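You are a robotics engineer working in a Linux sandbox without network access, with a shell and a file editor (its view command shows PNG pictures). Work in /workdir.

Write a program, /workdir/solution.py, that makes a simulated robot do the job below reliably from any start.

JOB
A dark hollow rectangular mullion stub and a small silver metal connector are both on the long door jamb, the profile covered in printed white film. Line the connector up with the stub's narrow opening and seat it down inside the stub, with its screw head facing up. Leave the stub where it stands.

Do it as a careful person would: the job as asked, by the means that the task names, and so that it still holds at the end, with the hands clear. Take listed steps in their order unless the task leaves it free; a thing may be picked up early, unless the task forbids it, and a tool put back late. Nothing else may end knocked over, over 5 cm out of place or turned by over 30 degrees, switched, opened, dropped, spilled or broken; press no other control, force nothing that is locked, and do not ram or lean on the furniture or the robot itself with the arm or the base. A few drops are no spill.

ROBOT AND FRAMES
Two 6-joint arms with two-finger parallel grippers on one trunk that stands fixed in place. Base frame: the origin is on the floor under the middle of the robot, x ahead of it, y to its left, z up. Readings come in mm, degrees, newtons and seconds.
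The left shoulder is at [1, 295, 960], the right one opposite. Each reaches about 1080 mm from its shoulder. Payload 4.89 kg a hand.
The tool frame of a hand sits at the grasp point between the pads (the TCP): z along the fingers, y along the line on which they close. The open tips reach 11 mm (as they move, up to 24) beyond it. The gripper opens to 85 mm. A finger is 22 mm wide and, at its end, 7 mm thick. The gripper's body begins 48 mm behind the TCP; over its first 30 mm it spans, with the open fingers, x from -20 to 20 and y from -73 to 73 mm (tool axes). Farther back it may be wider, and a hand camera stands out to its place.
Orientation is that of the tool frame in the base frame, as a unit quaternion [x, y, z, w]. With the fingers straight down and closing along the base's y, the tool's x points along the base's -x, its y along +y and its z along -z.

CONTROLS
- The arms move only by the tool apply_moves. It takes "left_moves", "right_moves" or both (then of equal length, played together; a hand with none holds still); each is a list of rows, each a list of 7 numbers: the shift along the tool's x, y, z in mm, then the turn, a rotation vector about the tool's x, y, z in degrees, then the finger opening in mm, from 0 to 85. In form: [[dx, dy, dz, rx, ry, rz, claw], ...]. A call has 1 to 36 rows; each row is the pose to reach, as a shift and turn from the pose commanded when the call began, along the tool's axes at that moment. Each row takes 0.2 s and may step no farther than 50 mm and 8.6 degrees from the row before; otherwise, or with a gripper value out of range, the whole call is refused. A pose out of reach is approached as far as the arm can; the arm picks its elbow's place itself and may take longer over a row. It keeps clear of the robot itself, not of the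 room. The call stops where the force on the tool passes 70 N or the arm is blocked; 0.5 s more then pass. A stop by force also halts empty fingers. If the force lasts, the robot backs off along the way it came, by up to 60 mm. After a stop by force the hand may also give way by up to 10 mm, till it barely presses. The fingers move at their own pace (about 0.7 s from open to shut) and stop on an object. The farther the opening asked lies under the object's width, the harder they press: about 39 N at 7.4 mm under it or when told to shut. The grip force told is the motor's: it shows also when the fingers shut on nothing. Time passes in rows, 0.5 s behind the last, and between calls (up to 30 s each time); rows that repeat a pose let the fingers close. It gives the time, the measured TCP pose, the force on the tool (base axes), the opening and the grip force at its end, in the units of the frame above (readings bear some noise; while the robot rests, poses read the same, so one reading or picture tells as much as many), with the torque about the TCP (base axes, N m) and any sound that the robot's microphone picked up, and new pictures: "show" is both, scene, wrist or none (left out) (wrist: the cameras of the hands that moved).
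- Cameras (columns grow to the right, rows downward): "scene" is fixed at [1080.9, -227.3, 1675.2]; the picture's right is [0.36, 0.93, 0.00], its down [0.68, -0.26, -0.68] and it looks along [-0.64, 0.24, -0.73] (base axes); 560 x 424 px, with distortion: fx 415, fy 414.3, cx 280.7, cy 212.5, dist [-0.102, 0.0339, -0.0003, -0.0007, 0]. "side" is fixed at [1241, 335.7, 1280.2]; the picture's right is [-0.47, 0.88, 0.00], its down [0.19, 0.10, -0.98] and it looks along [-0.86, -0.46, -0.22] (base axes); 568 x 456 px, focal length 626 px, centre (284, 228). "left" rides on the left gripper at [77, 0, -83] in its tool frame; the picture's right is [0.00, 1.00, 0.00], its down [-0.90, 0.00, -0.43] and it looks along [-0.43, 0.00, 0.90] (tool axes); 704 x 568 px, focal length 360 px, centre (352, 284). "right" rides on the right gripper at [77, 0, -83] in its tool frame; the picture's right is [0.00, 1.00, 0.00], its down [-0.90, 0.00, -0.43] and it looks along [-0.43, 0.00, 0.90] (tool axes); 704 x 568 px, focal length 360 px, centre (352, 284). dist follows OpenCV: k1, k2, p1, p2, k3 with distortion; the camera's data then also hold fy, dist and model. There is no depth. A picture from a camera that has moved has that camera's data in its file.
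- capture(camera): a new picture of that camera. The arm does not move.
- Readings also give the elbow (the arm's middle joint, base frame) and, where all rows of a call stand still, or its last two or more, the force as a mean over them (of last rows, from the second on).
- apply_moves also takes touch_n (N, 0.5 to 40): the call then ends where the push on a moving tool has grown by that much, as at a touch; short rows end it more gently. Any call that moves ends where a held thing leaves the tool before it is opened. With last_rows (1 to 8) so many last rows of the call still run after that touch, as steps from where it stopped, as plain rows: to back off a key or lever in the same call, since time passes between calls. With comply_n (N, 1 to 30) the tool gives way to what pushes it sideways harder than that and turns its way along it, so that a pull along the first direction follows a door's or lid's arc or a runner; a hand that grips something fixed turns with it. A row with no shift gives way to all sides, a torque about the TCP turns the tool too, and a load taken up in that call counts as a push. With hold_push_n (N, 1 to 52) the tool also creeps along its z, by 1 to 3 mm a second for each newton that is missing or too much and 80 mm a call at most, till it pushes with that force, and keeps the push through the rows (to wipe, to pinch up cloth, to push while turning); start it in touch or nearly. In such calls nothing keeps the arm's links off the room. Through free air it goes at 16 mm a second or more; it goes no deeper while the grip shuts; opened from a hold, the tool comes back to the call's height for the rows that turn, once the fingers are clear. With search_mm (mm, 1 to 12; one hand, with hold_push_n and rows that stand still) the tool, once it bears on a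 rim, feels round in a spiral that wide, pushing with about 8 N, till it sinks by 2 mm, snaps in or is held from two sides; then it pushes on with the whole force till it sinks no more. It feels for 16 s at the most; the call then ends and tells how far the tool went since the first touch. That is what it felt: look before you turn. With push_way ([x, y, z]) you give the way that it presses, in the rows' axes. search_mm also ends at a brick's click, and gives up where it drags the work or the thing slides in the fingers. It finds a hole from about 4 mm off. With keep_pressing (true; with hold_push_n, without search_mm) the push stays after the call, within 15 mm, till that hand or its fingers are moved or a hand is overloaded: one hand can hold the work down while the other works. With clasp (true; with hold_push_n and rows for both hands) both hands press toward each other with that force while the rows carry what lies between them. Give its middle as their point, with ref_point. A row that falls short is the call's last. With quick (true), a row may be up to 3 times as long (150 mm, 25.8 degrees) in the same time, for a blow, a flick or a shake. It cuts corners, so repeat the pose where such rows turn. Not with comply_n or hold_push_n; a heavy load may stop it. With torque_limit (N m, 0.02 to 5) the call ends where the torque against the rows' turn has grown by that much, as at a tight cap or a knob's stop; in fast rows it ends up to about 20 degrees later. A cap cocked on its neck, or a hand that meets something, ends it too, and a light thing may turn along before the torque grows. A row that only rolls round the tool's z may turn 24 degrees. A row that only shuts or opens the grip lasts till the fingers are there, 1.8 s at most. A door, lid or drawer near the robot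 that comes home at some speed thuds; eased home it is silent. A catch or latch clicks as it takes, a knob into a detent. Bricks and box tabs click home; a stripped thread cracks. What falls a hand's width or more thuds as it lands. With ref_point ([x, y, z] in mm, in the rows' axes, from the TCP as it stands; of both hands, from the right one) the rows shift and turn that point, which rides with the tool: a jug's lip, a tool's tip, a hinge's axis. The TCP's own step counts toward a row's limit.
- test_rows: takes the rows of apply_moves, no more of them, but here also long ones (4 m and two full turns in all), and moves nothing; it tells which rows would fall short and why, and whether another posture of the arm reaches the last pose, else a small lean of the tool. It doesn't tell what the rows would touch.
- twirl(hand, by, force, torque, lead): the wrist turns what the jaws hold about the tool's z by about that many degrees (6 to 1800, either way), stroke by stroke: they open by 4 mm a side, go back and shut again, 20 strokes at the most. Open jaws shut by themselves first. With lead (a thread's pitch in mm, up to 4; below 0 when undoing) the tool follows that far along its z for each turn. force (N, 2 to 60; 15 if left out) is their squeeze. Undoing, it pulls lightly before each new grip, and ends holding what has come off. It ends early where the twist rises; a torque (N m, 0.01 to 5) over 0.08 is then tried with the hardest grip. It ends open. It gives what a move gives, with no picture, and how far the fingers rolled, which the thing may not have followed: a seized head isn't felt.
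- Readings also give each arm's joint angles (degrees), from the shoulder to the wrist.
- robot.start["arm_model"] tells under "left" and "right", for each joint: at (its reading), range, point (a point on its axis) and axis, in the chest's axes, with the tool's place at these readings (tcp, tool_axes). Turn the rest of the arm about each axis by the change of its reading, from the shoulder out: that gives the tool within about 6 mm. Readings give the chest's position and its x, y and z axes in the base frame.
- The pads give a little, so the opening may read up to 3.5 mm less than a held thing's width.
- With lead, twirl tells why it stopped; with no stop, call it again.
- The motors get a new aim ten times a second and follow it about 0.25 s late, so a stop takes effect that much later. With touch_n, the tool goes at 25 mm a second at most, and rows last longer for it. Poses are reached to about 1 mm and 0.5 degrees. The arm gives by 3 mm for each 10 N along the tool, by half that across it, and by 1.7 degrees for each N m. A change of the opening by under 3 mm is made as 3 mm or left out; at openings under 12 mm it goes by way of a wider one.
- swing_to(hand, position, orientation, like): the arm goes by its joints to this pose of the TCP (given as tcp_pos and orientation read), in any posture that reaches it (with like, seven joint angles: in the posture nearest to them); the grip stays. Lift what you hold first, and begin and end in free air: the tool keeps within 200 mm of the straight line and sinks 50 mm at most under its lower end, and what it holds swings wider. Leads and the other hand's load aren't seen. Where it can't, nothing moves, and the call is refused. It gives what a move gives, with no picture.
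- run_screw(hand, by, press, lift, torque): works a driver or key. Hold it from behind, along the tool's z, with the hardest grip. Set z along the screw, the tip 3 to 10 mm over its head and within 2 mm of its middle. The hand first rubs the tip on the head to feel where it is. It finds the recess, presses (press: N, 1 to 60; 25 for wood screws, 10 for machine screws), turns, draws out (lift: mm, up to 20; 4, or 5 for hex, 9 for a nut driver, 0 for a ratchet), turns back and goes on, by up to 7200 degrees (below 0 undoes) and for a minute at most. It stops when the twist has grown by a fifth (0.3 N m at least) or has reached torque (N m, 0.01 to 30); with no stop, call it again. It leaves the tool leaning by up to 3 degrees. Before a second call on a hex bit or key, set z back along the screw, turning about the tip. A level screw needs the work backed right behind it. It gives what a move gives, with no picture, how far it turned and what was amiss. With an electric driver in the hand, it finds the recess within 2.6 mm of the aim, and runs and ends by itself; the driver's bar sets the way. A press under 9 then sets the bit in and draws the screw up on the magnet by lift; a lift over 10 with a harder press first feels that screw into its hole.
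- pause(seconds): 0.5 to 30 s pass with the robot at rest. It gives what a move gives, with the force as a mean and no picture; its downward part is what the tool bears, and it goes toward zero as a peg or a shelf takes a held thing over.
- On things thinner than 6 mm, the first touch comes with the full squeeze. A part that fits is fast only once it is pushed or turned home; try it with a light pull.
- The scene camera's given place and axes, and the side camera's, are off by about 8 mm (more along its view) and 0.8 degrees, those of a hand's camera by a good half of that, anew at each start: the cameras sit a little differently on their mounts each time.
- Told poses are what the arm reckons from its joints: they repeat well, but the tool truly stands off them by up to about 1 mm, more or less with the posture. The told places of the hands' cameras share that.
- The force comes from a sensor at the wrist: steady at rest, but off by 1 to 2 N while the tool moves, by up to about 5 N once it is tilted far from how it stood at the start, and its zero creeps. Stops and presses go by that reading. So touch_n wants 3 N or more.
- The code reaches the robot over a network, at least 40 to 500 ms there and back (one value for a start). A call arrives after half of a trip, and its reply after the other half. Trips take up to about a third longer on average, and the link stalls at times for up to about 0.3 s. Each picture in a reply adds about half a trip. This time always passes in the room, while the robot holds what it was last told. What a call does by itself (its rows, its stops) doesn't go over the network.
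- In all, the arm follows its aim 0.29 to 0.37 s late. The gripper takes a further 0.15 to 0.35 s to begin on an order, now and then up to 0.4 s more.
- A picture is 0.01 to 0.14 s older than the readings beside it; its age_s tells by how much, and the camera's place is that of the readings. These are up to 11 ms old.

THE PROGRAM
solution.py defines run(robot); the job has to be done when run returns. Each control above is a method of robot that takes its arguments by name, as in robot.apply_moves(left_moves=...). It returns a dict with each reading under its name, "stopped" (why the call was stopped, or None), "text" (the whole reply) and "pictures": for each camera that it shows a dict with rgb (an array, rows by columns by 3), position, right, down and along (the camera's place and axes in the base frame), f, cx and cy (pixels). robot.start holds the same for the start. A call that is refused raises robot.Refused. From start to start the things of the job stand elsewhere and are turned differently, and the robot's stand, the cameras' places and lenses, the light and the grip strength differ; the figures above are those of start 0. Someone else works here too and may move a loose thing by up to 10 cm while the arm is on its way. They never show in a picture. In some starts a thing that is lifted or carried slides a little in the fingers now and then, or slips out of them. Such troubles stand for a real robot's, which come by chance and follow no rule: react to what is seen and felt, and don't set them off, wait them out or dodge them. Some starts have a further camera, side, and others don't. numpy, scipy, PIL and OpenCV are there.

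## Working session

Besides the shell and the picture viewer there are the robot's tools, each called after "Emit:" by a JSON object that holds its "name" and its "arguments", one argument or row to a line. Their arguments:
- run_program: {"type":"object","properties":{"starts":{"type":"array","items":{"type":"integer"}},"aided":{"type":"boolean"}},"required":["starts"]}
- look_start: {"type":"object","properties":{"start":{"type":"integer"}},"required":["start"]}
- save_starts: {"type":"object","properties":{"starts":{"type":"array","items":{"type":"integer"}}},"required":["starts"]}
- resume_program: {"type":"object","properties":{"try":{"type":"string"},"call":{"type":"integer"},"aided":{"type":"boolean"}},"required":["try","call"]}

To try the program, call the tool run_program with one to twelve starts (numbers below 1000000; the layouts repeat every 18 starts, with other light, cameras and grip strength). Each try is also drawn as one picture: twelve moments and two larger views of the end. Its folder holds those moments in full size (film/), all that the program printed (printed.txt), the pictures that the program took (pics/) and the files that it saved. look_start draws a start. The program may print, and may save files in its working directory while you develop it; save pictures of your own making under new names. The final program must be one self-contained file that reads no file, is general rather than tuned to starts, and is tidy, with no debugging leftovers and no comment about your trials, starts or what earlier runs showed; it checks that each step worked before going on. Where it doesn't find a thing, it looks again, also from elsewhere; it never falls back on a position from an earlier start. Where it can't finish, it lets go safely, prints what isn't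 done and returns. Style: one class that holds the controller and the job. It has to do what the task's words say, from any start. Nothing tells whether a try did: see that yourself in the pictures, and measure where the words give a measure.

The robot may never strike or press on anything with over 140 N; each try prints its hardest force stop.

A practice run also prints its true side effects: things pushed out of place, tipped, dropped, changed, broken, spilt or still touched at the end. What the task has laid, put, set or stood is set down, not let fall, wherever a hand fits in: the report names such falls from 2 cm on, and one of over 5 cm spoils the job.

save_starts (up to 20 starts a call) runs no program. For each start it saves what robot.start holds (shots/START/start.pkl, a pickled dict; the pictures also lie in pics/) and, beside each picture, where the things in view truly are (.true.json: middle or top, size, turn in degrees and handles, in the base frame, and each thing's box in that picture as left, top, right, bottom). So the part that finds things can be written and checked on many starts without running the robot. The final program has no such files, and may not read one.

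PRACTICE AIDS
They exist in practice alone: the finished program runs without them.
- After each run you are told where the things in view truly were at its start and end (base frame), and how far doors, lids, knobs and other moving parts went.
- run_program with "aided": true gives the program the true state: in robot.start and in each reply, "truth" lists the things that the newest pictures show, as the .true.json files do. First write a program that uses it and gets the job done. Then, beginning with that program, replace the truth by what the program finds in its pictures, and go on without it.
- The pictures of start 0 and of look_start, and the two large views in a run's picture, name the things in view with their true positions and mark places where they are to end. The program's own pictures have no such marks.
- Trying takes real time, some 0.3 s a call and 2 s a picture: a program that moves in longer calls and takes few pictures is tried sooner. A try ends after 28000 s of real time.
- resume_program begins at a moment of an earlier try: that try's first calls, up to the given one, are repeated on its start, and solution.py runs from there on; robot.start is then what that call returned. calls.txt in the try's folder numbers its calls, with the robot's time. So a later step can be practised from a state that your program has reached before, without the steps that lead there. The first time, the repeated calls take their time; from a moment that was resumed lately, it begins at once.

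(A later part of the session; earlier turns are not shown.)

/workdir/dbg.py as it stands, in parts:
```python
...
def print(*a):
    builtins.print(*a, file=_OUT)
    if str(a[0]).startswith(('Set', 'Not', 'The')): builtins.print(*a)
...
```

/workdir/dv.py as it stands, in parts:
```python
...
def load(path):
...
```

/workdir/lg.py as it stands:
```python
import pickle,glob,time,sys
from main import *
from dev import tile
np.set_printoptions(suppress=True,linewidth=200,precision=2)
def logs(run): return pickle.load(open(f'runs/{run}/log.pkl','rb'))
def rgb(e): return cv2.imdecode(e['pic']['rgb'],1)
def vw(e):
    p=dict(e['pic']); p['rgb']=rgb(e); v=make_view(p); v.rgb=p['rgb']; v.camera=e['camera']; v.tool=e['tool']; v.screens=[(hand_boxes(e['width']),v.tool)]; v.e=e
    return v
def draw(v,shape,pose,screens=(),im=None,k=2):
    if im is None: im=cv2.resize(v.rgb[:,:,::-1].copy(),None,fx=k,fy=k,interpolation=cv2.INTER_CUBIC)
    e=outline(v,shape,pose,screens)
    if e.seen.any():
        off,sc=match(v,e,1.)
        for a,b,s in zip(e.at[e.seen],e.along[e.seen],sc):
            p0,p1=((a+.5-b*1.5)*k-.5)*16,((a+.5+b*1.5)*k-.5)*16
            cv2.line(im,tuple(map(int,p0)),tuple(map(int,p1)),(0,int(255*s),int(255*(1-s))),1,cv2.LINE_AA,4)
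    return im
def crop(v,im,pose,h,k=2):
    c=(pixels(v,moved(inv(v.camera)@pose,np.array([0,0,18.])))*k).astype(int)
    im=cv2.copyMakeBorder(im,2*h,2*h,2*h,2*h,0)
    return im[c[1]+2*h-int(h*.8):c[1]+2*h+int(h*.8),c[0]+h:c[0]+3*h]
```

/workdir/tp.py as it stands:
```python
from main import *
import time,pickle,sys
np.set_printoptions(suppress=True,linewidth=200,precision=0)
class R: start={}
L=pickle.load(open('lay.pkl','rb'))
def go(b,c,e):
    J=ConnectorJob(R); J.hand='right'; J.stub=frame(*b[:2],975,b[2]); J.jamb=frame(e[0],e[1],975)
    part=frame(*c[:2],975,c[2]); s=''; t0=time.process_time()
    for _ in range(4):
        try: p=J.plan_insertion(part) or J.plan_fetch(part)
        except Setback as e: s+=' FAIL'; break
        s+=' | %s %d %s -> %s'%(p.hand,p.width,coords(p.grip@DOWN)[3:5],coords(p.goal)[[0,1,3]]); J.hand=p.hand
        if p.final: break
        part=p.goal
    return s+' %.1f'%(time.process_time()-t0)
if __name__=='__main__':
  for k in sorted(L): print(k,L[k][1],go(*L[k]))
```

```bash
cd /workdir && ls runs/010_start23 runs/010_start23/film && cat runs/010_start23/dbg.txt && cat runs/010_start28/dbg.txt | head -60 && python - <<'E'
import pickle
L=pickle.load(open('lay.pkl','rb'))
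for k in sorted(L): print(k,L[k])
E
python tp.py
```

```text
runs/010_start23:
calls.txt
dbg.txt
film
film.png
log.pkl
pics
printed.txt
solution.py

runs/010_start23/film:
00_0s.png
01_7s.png
02_20s.png
03_27s.png
04_41s.png
05_50s.png
06_61s.png
07_66s.png
08_79s.png
09_85s.png
10_96s.png
11_96s.png
   0 look_from search stub 0.78 1.00 [ 599.6  -34.1  976.1 -106.2] ('err', array([-1.7, -0.9,  1.1, -0.2]))
   0 look_from search conn None  
   1 look_from search conn 0.69 0.96 [950.5 -57.6 977.   80.6] ('err', array([ 1. ,  2.7,  2. , -0.4]))
seated False [-76.9 343.5   0.8   6.8] stub [ 599.6  -34.1  976.1 -106.2] jamb [552.  -49.3 974.6   0.2]
   2 pick track stub None  
   2 pick track conn 0.58 0.99 [950.4 -58.6 975.7  81.6] ('err', array([-0. ,  2.6,  0.7,  0.6]))
picked right 62 fetch [-90. -30.] [792.  -48.7 976.1  80.6] t 30.6 w 62.0
   4 carry held [  19.1    0.4   33.3   90.    -0.1 -130.1] ('err', array([ 1.2,  6.2, -6.9, -0.4,  0.1, 19.8]))
   [call 22 stopped: stopped in row 17 (right hand): the force on the tool changed by as much as was asked; the]
lowered True [ 0.4 -0.5 -3.3  0.  -0.1  0.1] [1.6, 3.5, 2.4] t 41.0
seated False [-41.7 189.2  -3.3   6.8] stub [ 599.6  -34.1  976.1 -106.2] jamb [552.  -49.3 974.6   0.2]
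   5 pick track stub None  
   5 pick track conn 0.67 1.01 [795.3 -49.5 976.1  80.1] ('err', array([-0.4, -0.4,  1.1,  0.1]))
picked right 62 final [90. -0.] [599.2 -35.6 976.1  73.8] t 63.9 w 62.0
   7 carry held [  -1.8   -0.2   34.1  -89.9    0.3 -179.8] ('err', array([ 0.5,  1.1, -0.4,  0.2, -0.1,  0.1]))
   8 line_up held [ -1.8  -0.1  34.  -89.7   0.1 179.9] ('err', array([ 0.2,  0.9, -0.2, -0.5, -0. , -0.4]))
   8 line_up track stub 0.78 0.54 [588.3 -32.8 975.9 -97. ] ('err', array([-1.2,  0.2,  0.9, -0. ]))
   9 line_up held [  -2.    -0.2   33.9  -89.6    0.2 -179.4] ('err', array([-0.4,  1.1, -0.4, -0. , -0.2,  1. ]))
   9 line_up track stub 0.84 0.63 [588.4 -33.  975.4 -97. ] ('err', array([-1. ,  0.2,  0.4,  0. ]))
   [call 44 stopped: stopped in row 17 (right hand): the force on the tool changed by as much as was asked; the]
lowered True [ 0.6 -0.8 -0.1 -0.2 -0.   0.2] [-0.1, 0.2, 0.4] t 78.7
   10 check track stub 0.83 0.99 [588.6 -32.8 975.6 -97. ] ('err', array([-1.3,  0.4,  0.6,  0. ]))
   10 check track conn 0.67 0.80 [588.7 -34.3 975.5  83.2] ('err', array([-0.3,  0.3,  0.5,  0.2]))
seated True [-0.1  0.3 -0.1  0.2] stub [588.6 -32.8 975.6 -97. ] jamb [552.  -49.3 974.6   0.2]
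The connector is seated in the stub, screw head up.
t 95.7 cpu 5
   2 look_from search stub None  
   2 look_from search conn None  
   3 look_from search stub None  
   3 look_from search conn 0.60 0.63 [749.7 -49.6 977.8 160.7] ('err', array([-1. , -1. ,  2.8,  0.7]))
   4 look_from search stub None  
   4 look_from search conn 0.84 1.00 [751.8 -48.8 974.3 159.4] ('err', array([ 0.7,  0.5, -0.7, -0.6]))
   5 look_from search stub None  
   6 look_from search stub None  
   7 look_from search stub None  
   8 look_from search stub None  
Setback: the stub was not found.
   9 look_from search stub None  
   9 look_from search conn 0.72 1.02 [749.1 -49.1 977.7 159.6] ('err', array([-1.7, -0.7,  2.7, -0.4]))
   10 look_from search stub None  
   11 look_from search stub None  
   12 look_from search stub None  
   13 look_from search stub None  
   14 look_from search stub None  
   15 look_from search stub None  
   16 look_from search stub None  
   17 look_from search stub None  
Setback: the stub was not found.
   18 look_from search stub None  
   18 look_from search conn 0.72 0.98 [748.9 -48.8 977.7 159.4] ('err', array([-2. , -0.5,  2.7, -0.6]))
   19 look_from search stub None  
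   20 look_from search stub None  
   21 look_from search stub None  
   22 look_from search stub None  
   23 look_from search stub None  
   24 look_from search stub None  
   25 look_from search stub None  
   26 look_from search stub None  
Setback: the stub was not found.
   27 look_from search stub None  
   27 look_from search conn 0.72 0.99 [749.2 -48.9 977.4 159.5] ('err', array([-1.7, -0.6,  2.4, -0.5]))
   28 look_from search stub None  
   29 look_from search stub None  
   30 look_from search stub None  
   31 look_from search stub None  
   32 look_from search stub None  
   33 look_from search stub None  
   34 look_from search stub None  
   35 look_from search stub None  
Setback: the stub was not found.
   36 look_from search stub None  
   36 look_from search conn 0.72 0.99 [749.  -48.9 978.  159.3] ('err', array([-1.9, -0.6,  3. , -0.7]))
   37 look_from search stub None  
   38 look_from search stub None  
   39 look_from search stub None  
   40 look_from search stub None  
   41 look_from search stub None  
   42 look_from search stub None  
   43 look_from search stub None  
   44 look_from search stub None  
Setback: the stub was not found.
   45 look_from search stub None  
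   45 look_from search conn 0.71 0.99 [749.1 -48.9 977.7 159.4] ('err', array([-1.8, -0.5,  2.7, -0.6]))
   46 look_from search stub None  
   47 look_from search stub None  
   48 look_from search stub None  
0 ([600.0, 14.0, 108.0], [825.0, -8.0, 79.0], [524.0, 0.0])
1 ([650.0, -30.0, 180.0], [991.0, 3.0, 43.0], [574.0, 0.0])
2 ([582.0, -29.0, 133.0], [902.0, -10.0, 172.0], [524.0, 0.0])
3 ([613.0, 8.0, -102.0], [882.0, 16.0, 139.0], [574.0, 0.0])
4 ([591.0, 9.0, 154.0], [736.0, -28.0, 17.0], [524.0, 0.0])
5 ([600.0, -36.0, -106.0], [953.0, -59.0, 81.0], [524.0, -50.0])
6 ([698.0, 61.0, -73.0], [905.0, 41.0, -116.0], [524.0, 50.0])
7 ([747.0, -52.0, 84.0], [902.0, -39.0, -157.0], [524.0, -50.0])
8 ([631.0, -5.0, -21.0], [900.0, -27.0, 166.0], [524.0, 0.0])
9 ([737.0, -34.0, -75.0], [878.0, -36.0, -27.0], [524.0, -50.0])
10 ([633.0, -32.0, -146.0], [751.0, -49.0, -21.0], [524.0, -50.0])
11 ([588.0, 38.0, 47.0], [975.0, 47.0, -146.0], [524.0, 50.0])
12 ([544.0, 23.0, -91.0], [759.0, -12.0, -84.0], [524.0, 0.0])
13 ([703.0, 18.0, 1.0], [940.0, 3.0, -85.0], [574.0, 0.0])
14 ([840.0, 60.0, -156.0], [960.0, 79.0, -83.0], [524.0, 50.0])
15 ([651.0, 57.0, -148.0], [946.0, 69.0, 122.0], [574.0, 50.0])
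16 ([640.0, 4.0, 7.0], [968.0, 10.0, 103.0], [524.0, 0.0])
17 ([611.0, -20.0, 180.0], [959.0, 38.0, -11.0], [524.0, 0.0])
0 [825.0, -8.0, 79.0]  | right 62 [-90. -10.] -> [600.  15. 108.] 0.0
1 [991.0, 3.0, 43.0]  | right 42 [180.  40.] -> [774.   0.  43.] | right 62 [90. -0.] -> [648. -30.  -0.] 0.3
2 [902.0, -10.0, 172.0]  | left 42 [180. -20.] -> [764.   0. 172.] | left 62 [-90.  -0.] -> [581. -28. 133.] 0.4
3 [882.0, 16.0, 139.0]  | right 62 [-90. -20.] -> [774.   0. 139.] | right 62 [-90.  -0.] -> [613.   7.  78.] 0.4
4 [736.0, -28.0, 17.0]  | right 62 [90. -0.] -> [590.  10. -26.] 0.0
5 [953.0, -59.0, 81.0]  | right 62 [-90. -30.] -> [804. -50.  81.] | right 62 [90. -0.] -> [600. -37.  74.] 0.3
6 [905.0, 41.0, -116.0]  | left 62 [ 90. -15.] -> [698.  60. -73.] 0.0
7 [902.0, -39.0, -157.0]  | right 42 [180. -15.] -> [ 644.  -50. -157.] | right 62 [90. -0.] -> [747. -51. -96.] 0.3
8 [900.0, -27.0, 166.0]  | right 42 [ 0. 20.] -> [764.   0. 166.] | right 62 [-90.  -0.] -> [632.  -6. 159.] 0.3
9 [878.0, -36.0, -27.0]  | right 62 [ 90. -15.] -> [737. -35. -75.] 0.0
10 [751.0, -49.0, -21.0]  | right 62 [-90.  -0.] -> [632. -33.  34.] 0.0
11 [975.0, 47.0, -146.0]  | left 62 [-90.  35.] -> [ 804.   50. -146.] | left 62 [90. -0.] -> [ 589.   39. -133.] 0.3
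12 [759.0, -12.0, -84.0]  | right 62 [90. -0.] -> [544.  22. -91.] 0.0
13 [940.0, 3.0, -85.0]  | left 62 [-90.  30.] -> [834.   0. -85.] | left 62 [-90.  10.] -> [704.  18.   1.] 0.3
14 [960.0, 79.0, -83.0]  | left 62 [-90.  30.] -> [724.  50. -83.] | left 62 [ 90. -10.] -> [ 839.   59. -156.] 0.8
15 [946.0, 69.0, 122.0]  | right 62 [-90. -35.] -> [794.  50. 122.] | left 62 [-90.  -0.] -> [ 650.   56. -148.] 0.3
16 [968.0, 10.0, 103.0]  | left 62 [90. 45.] -> [804.   0. 103.] | left 62 [-90.  -5.] -> [ 641.    4. -173.] 0.3
17 [959.0, 38.0, -11.0]  | right 42 [180.  50.] -> [784.   0. -11.] | right 62 [-90.   5.] -> [610. -20.  -0.] 0.4
```

View /workdir/start0/pics/000_scene.png

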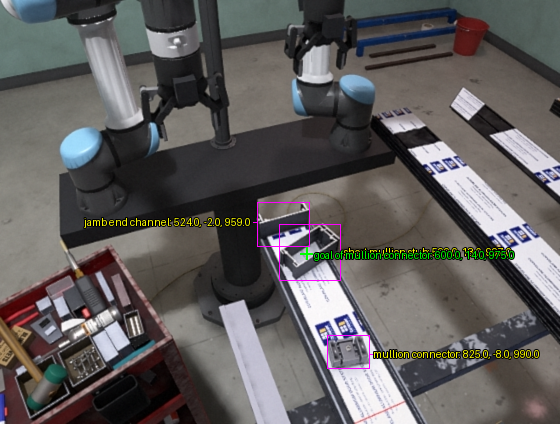

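View /workdir/runs/010_start23/film.png

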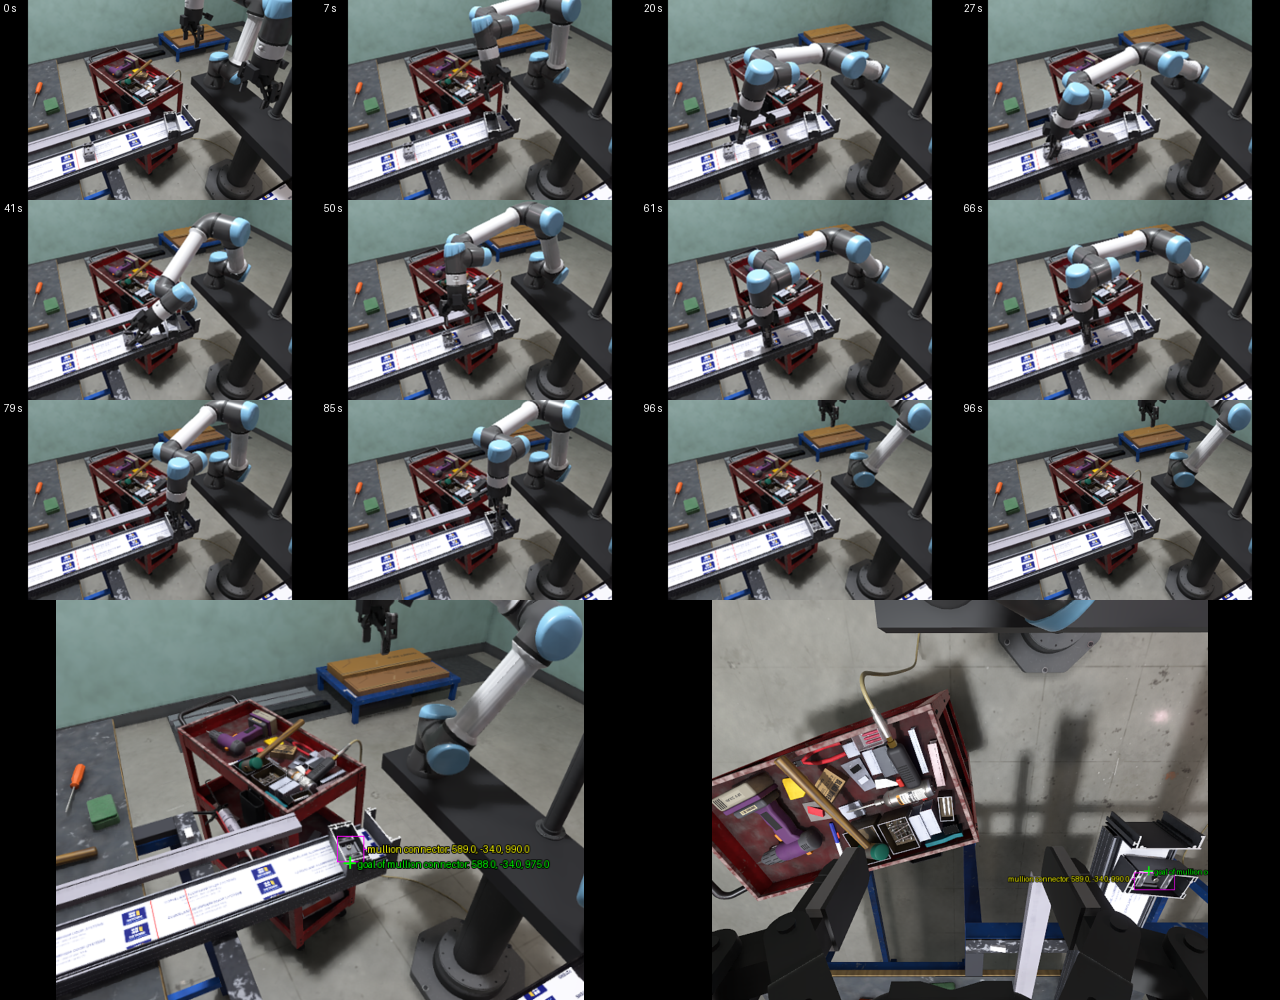

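```bash
cd /workdir && cat runs/010_start23/calls.txt | cut -c1-220 | head -60; cat runs/010_start23/printed.txt; cat kin.py
```

```text
1 2.9 s apply_moves
2 7.1 s apply_moves
3 8.5 s apply_moves
4 9.6 s pause
5 9.8 s capture
6 13.8 s apply_moves
7 15.0 s pause
8 15.1 s capture
9 20.2 s apply_moves
10 21.8 s apply_moves
11 22.9 s pause
12 23.1 s capture
13 24.9 s apply_moves
14 27.4 s apply_moves
15 28.5 s pause
16 28.7 s capture
17 30.6 s apply_moves
18 32.0 s apply_moves
19 33.1 s pause
20 33.2 s capture
21 36.5 s apply_moves
22 41.0 s apply_moves
23 42.8 s apply_moves
24 45.8 s apply_moves
25 49.8 s apply_moves
26 53.6 s apply_moves
27 55.4 s apply_moves
28 56.5 s pause
29 56.7 s capture
30 58.6 s apply_moves
31 60.5 s apply_moves
32 61.7 s pause
33 61.8 s capture
34 63.9 s apply_moves
35 65.3 s apply_moves
36 66.4 s pause
37 66.6 s capture
38 70.0 s apply_moves
39 71.2 s pause
40 71.3 s capture
41 72.9 s apply_moves
42 74.0 s pause
43 74.1 s capture
44 78.7 s apply_moves
45 80.5 s apply_moves
46 83.0 s apply_moves
47 85.0 s apply_moves
48 86.1 s pause
49 86.3 s capture
50 90.5 s apply_moves
51 94.3 s apply_moves
52 95.7 s apply_moves
The connector is seated in the stub, screw head up.
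import numpy as np
from scipy.spatial.transform import Rotation as Rot
def axes(pose):
    pose=np.asarray(pose,float)
    e=np.stack([pose[...,3],180-pose[...,4],pose[...,5]],-1)
    return Rot.from_euler('ZYX',e.reshape(-1,3),degrees=True).as_matrix().reshape(pose.shape[:-1]+(3,3))
def arm(hand,pose):
    pose=np.asarray(pose,float); s=1 if hand=='right' else -1
    R=axes(pose); z=R[...,2]
    W=pose[...,:3]-242*z-np.array([60,-420*s,960])
    r=np.hypot(W[...,0],W[...,1]); hd=np.arctan2(W[...,1],W[...,0])-s*np.arcsin(134/r)
    n=np.stack([-np.sin(hd),np.cos(hd),0*hd],-1)
    a=np.cross(z,n); a/=np.linalg.norm(a,axis=-1,keepdims=True)
    w1=W-100*a-s*134*n
    d=np.linalg.norm(w1,axis=-1)
    x=-R[...,0]
    q7=np.degrees(np.arctan2((np.cross(a,x)*z).sum(-1),(a*x).sum(-1)))
    return d,q7,np.degrees(hd)
```

```bash
cd /workdir && export OMP_NUM_THREADS=1 && cat ev1.py && cat mdata.py && cat dev.py | head -30 && python - <<'E'
from lg import *
L=logs('010_start28'); M=logs('010_start21')
ims=[cv2.resize(rgb(e)[:,:,::-1],None,fx=.6,fy=.6) for e in L[:3]+M[:3]]
cv2.imwrite('v/a.png',np.vstack([np.hstack(ims[:3]),np.hstack(ims[3:])]))
E
```

```text
from mdata import *
import main
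D=pickle.load(open('mdata.pkl','rb')); rng=np.random.default_rng(0)
class R: start={}
J=ConnectorJob(R)
res={}
for d in D:
    if d['conn'] is None or d['tag'] in('stub',): continue
    c=moved(inv(d['camera'])@d['conn'],np.array([0,0,20.])); q=d['f']*c[:2]/c[2]
    if c[2]>330 or c[2]<0 or abs(q[0])>300 or abs(q[1])>220: continue
    v=full(d); T=d['conn']; scr=v.screens+([(STUB.boxes,d['stub'])] if d['stub'] is not None else [])
    def tr(P):
        hits=scan(v,CONNECTOR,[P@frame(yaw=y) for y in span(6,2)],lattice(span(12,1),span(12,1),span(4,2)),4,scr)
        return max((refine(v,CONNECTOR,p,[4,4,4,4,.5,.5],scr) for _,p in hits),key=lambda f:f.quality,default=SimpleNamespace(quality=0,pose=P))
    f=tr(T@frame(*rng.normal(0,[3,3,1.5,2])))
    a=rng.uniform(0,6.28); g=tr(T@frame(28*np.cos(a),28*np.sin(a),0,rng.choice([0,0,30,90])))
    key=d['tag']+(' near' if c[2]<150 else '')
    res.setdefault(key,[]).append([f.quality,g.quality,*apart(T,f.pose)[:4]])
    if f.quality<0.5 or norm(apart(T,f.pose)[:3])>4: print(d['run'],d['tag'],round(c[2]),np.array(res[key][-1]))
for k,r in res.items():
    r=np.array(r); print(k,len(r),'q',np.percentile(r[:,0],[0,10,50]),'false',np.percentile(r[:,1],[50,90,100]),'err',r[:,2:].mean(0),r[:,2:].std(0))
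from lg import *
import dv
def gather(runs):
    out=[]
    for p in dv.SETS:
        V,S,C,th,st=dv.load(p); dv.calib(V)
        for v in V:
            out.append(dict(run=p,tag=v.tag,rgb=cv2.imencode('.png',v.rgb)[1],camera=v.camera,tool=v.tool,width=v.opening,f=v.focus,c=v.centre,stub=S,conn=C))
    for p in runs:
        L=pickle.load(open(p,'rb')); seen=set()
        for e in L[:24]:
            key=(e['tag'],tuple((e['tool'][:3,3]/8).round()))
            if key in seen: continue
            seen.add(key); t=e['truth']
            out.append(dict(run=p,tag=e['tag'],rgb=e['pic']['rgb'],camera=e['camera'],tool=e['tool'],width=e['width'],f=e['pic']['f'],c=np.array([e['pic']['cx'],e['pic']['cy']],float),stub=t.get('stub'),conn=t.get('conn') if t.get('tilt')==0 else None))
    return out
def light(d):
    rgb=cv2.imdecode(d['rgb'],1)
    v=SimpleNamespace(image=cv2.GaussianBlur(np.sqrt(rgb.astype(np.float32)+8),(0,0),0.8),camera=d['camera'],tool=d['tool'],focus=d['f'],centre=d['c'],rgb=rgb)
    v.screens=[(hand_boxes(d['width']),d['tool'])]
    return v
def full(d):
    v=make_view(dict(rgb=cv2.imdecode(d['rgb'],1),right=[1,0,0],down=[0,1,0],along=[0,0,1],position=[0,0,0],f=d['f'],cx=d['c'][0],cy=d['c'][1]))
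    v.camera=d['camera']; v.tool=d['tool']; v.screens=[(hand_boxes(d['width']),d['tool'])]; v.rgb=cv2.imdecode(d['rgb'],1)
    return v
if __name__=='__main__':
    D=gather(sorted(glob.glob('runs/009_*/log.pkl')+glob.glob('runs/01[0-9]_*/log.pkl')))
    pickle.dump(D,open('mdata.pkl','wb')); print(len(D))
import pickle,cv2,numpy as np,json,glob
def camR(p): return np.array([p['right'],p['down'],p['along']],float)
def proj(p,X):
    c=(np.asarray(X,float)-p['position'])@camR(p).T
    return np.stack([p['f']*c[...,0]/c[...,2]+p['cx'],p['f']*c[...,1]/c[...,2]+p['cy']],-1)
def rect(p,c,yaw,z,hx,hy,s):
    u=np.arange(-hx,hx,1/s); v=np.arange(-hy,hy,1/s)
    U,V=np.meshgrid(u,v); a=np.radians(yaw)
    X=np.stack([c[0]+U*np.cos(a)+V*np.sin(a),c[1]+U*np.sin(a)-V*np.cos(a),np.full_like(U,z)],-1)
    q=proj(p,X).astype(np.float32)
    return cv2.remap(p['rgb'][:,:,::-1].copy(),q[...,0],q[...,1],cv2.INTER_CUBIC)
def grid(im,hx,hy,s,step=10):
    im=im.copy()
    for x in range(-int(hx)//step*step,int(hx)+1,step):
        X=int((x+hx)*s); cv2.line(im,(X,0),(X,8),(0,255,255),1); cv2.putText(im,str(x),(X-8,20),0,0.35,(0,255,255),1)
        for y in range(-int(hy)//step*step,int(hy)+1,step):
            cv2.circle(im,(X,int((y+hy)*s)),1,(0,0,255),-1)
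    for y in range(-int(hy)//step*step,int(hy)+1,step):
        Y=int((y+hy)*s); cv2.putText(im,str(-y),(2,Y+4),0,0.35,(0,255,255),1)
    return im
def tile(ims,n):
    ims=list(ims)
    while len(ims)%n: ims.append(ims[0]*0)
    return np.vstack([np.hstack(ims[k:k+n]) for k in range(0,len(ims),n)])
```

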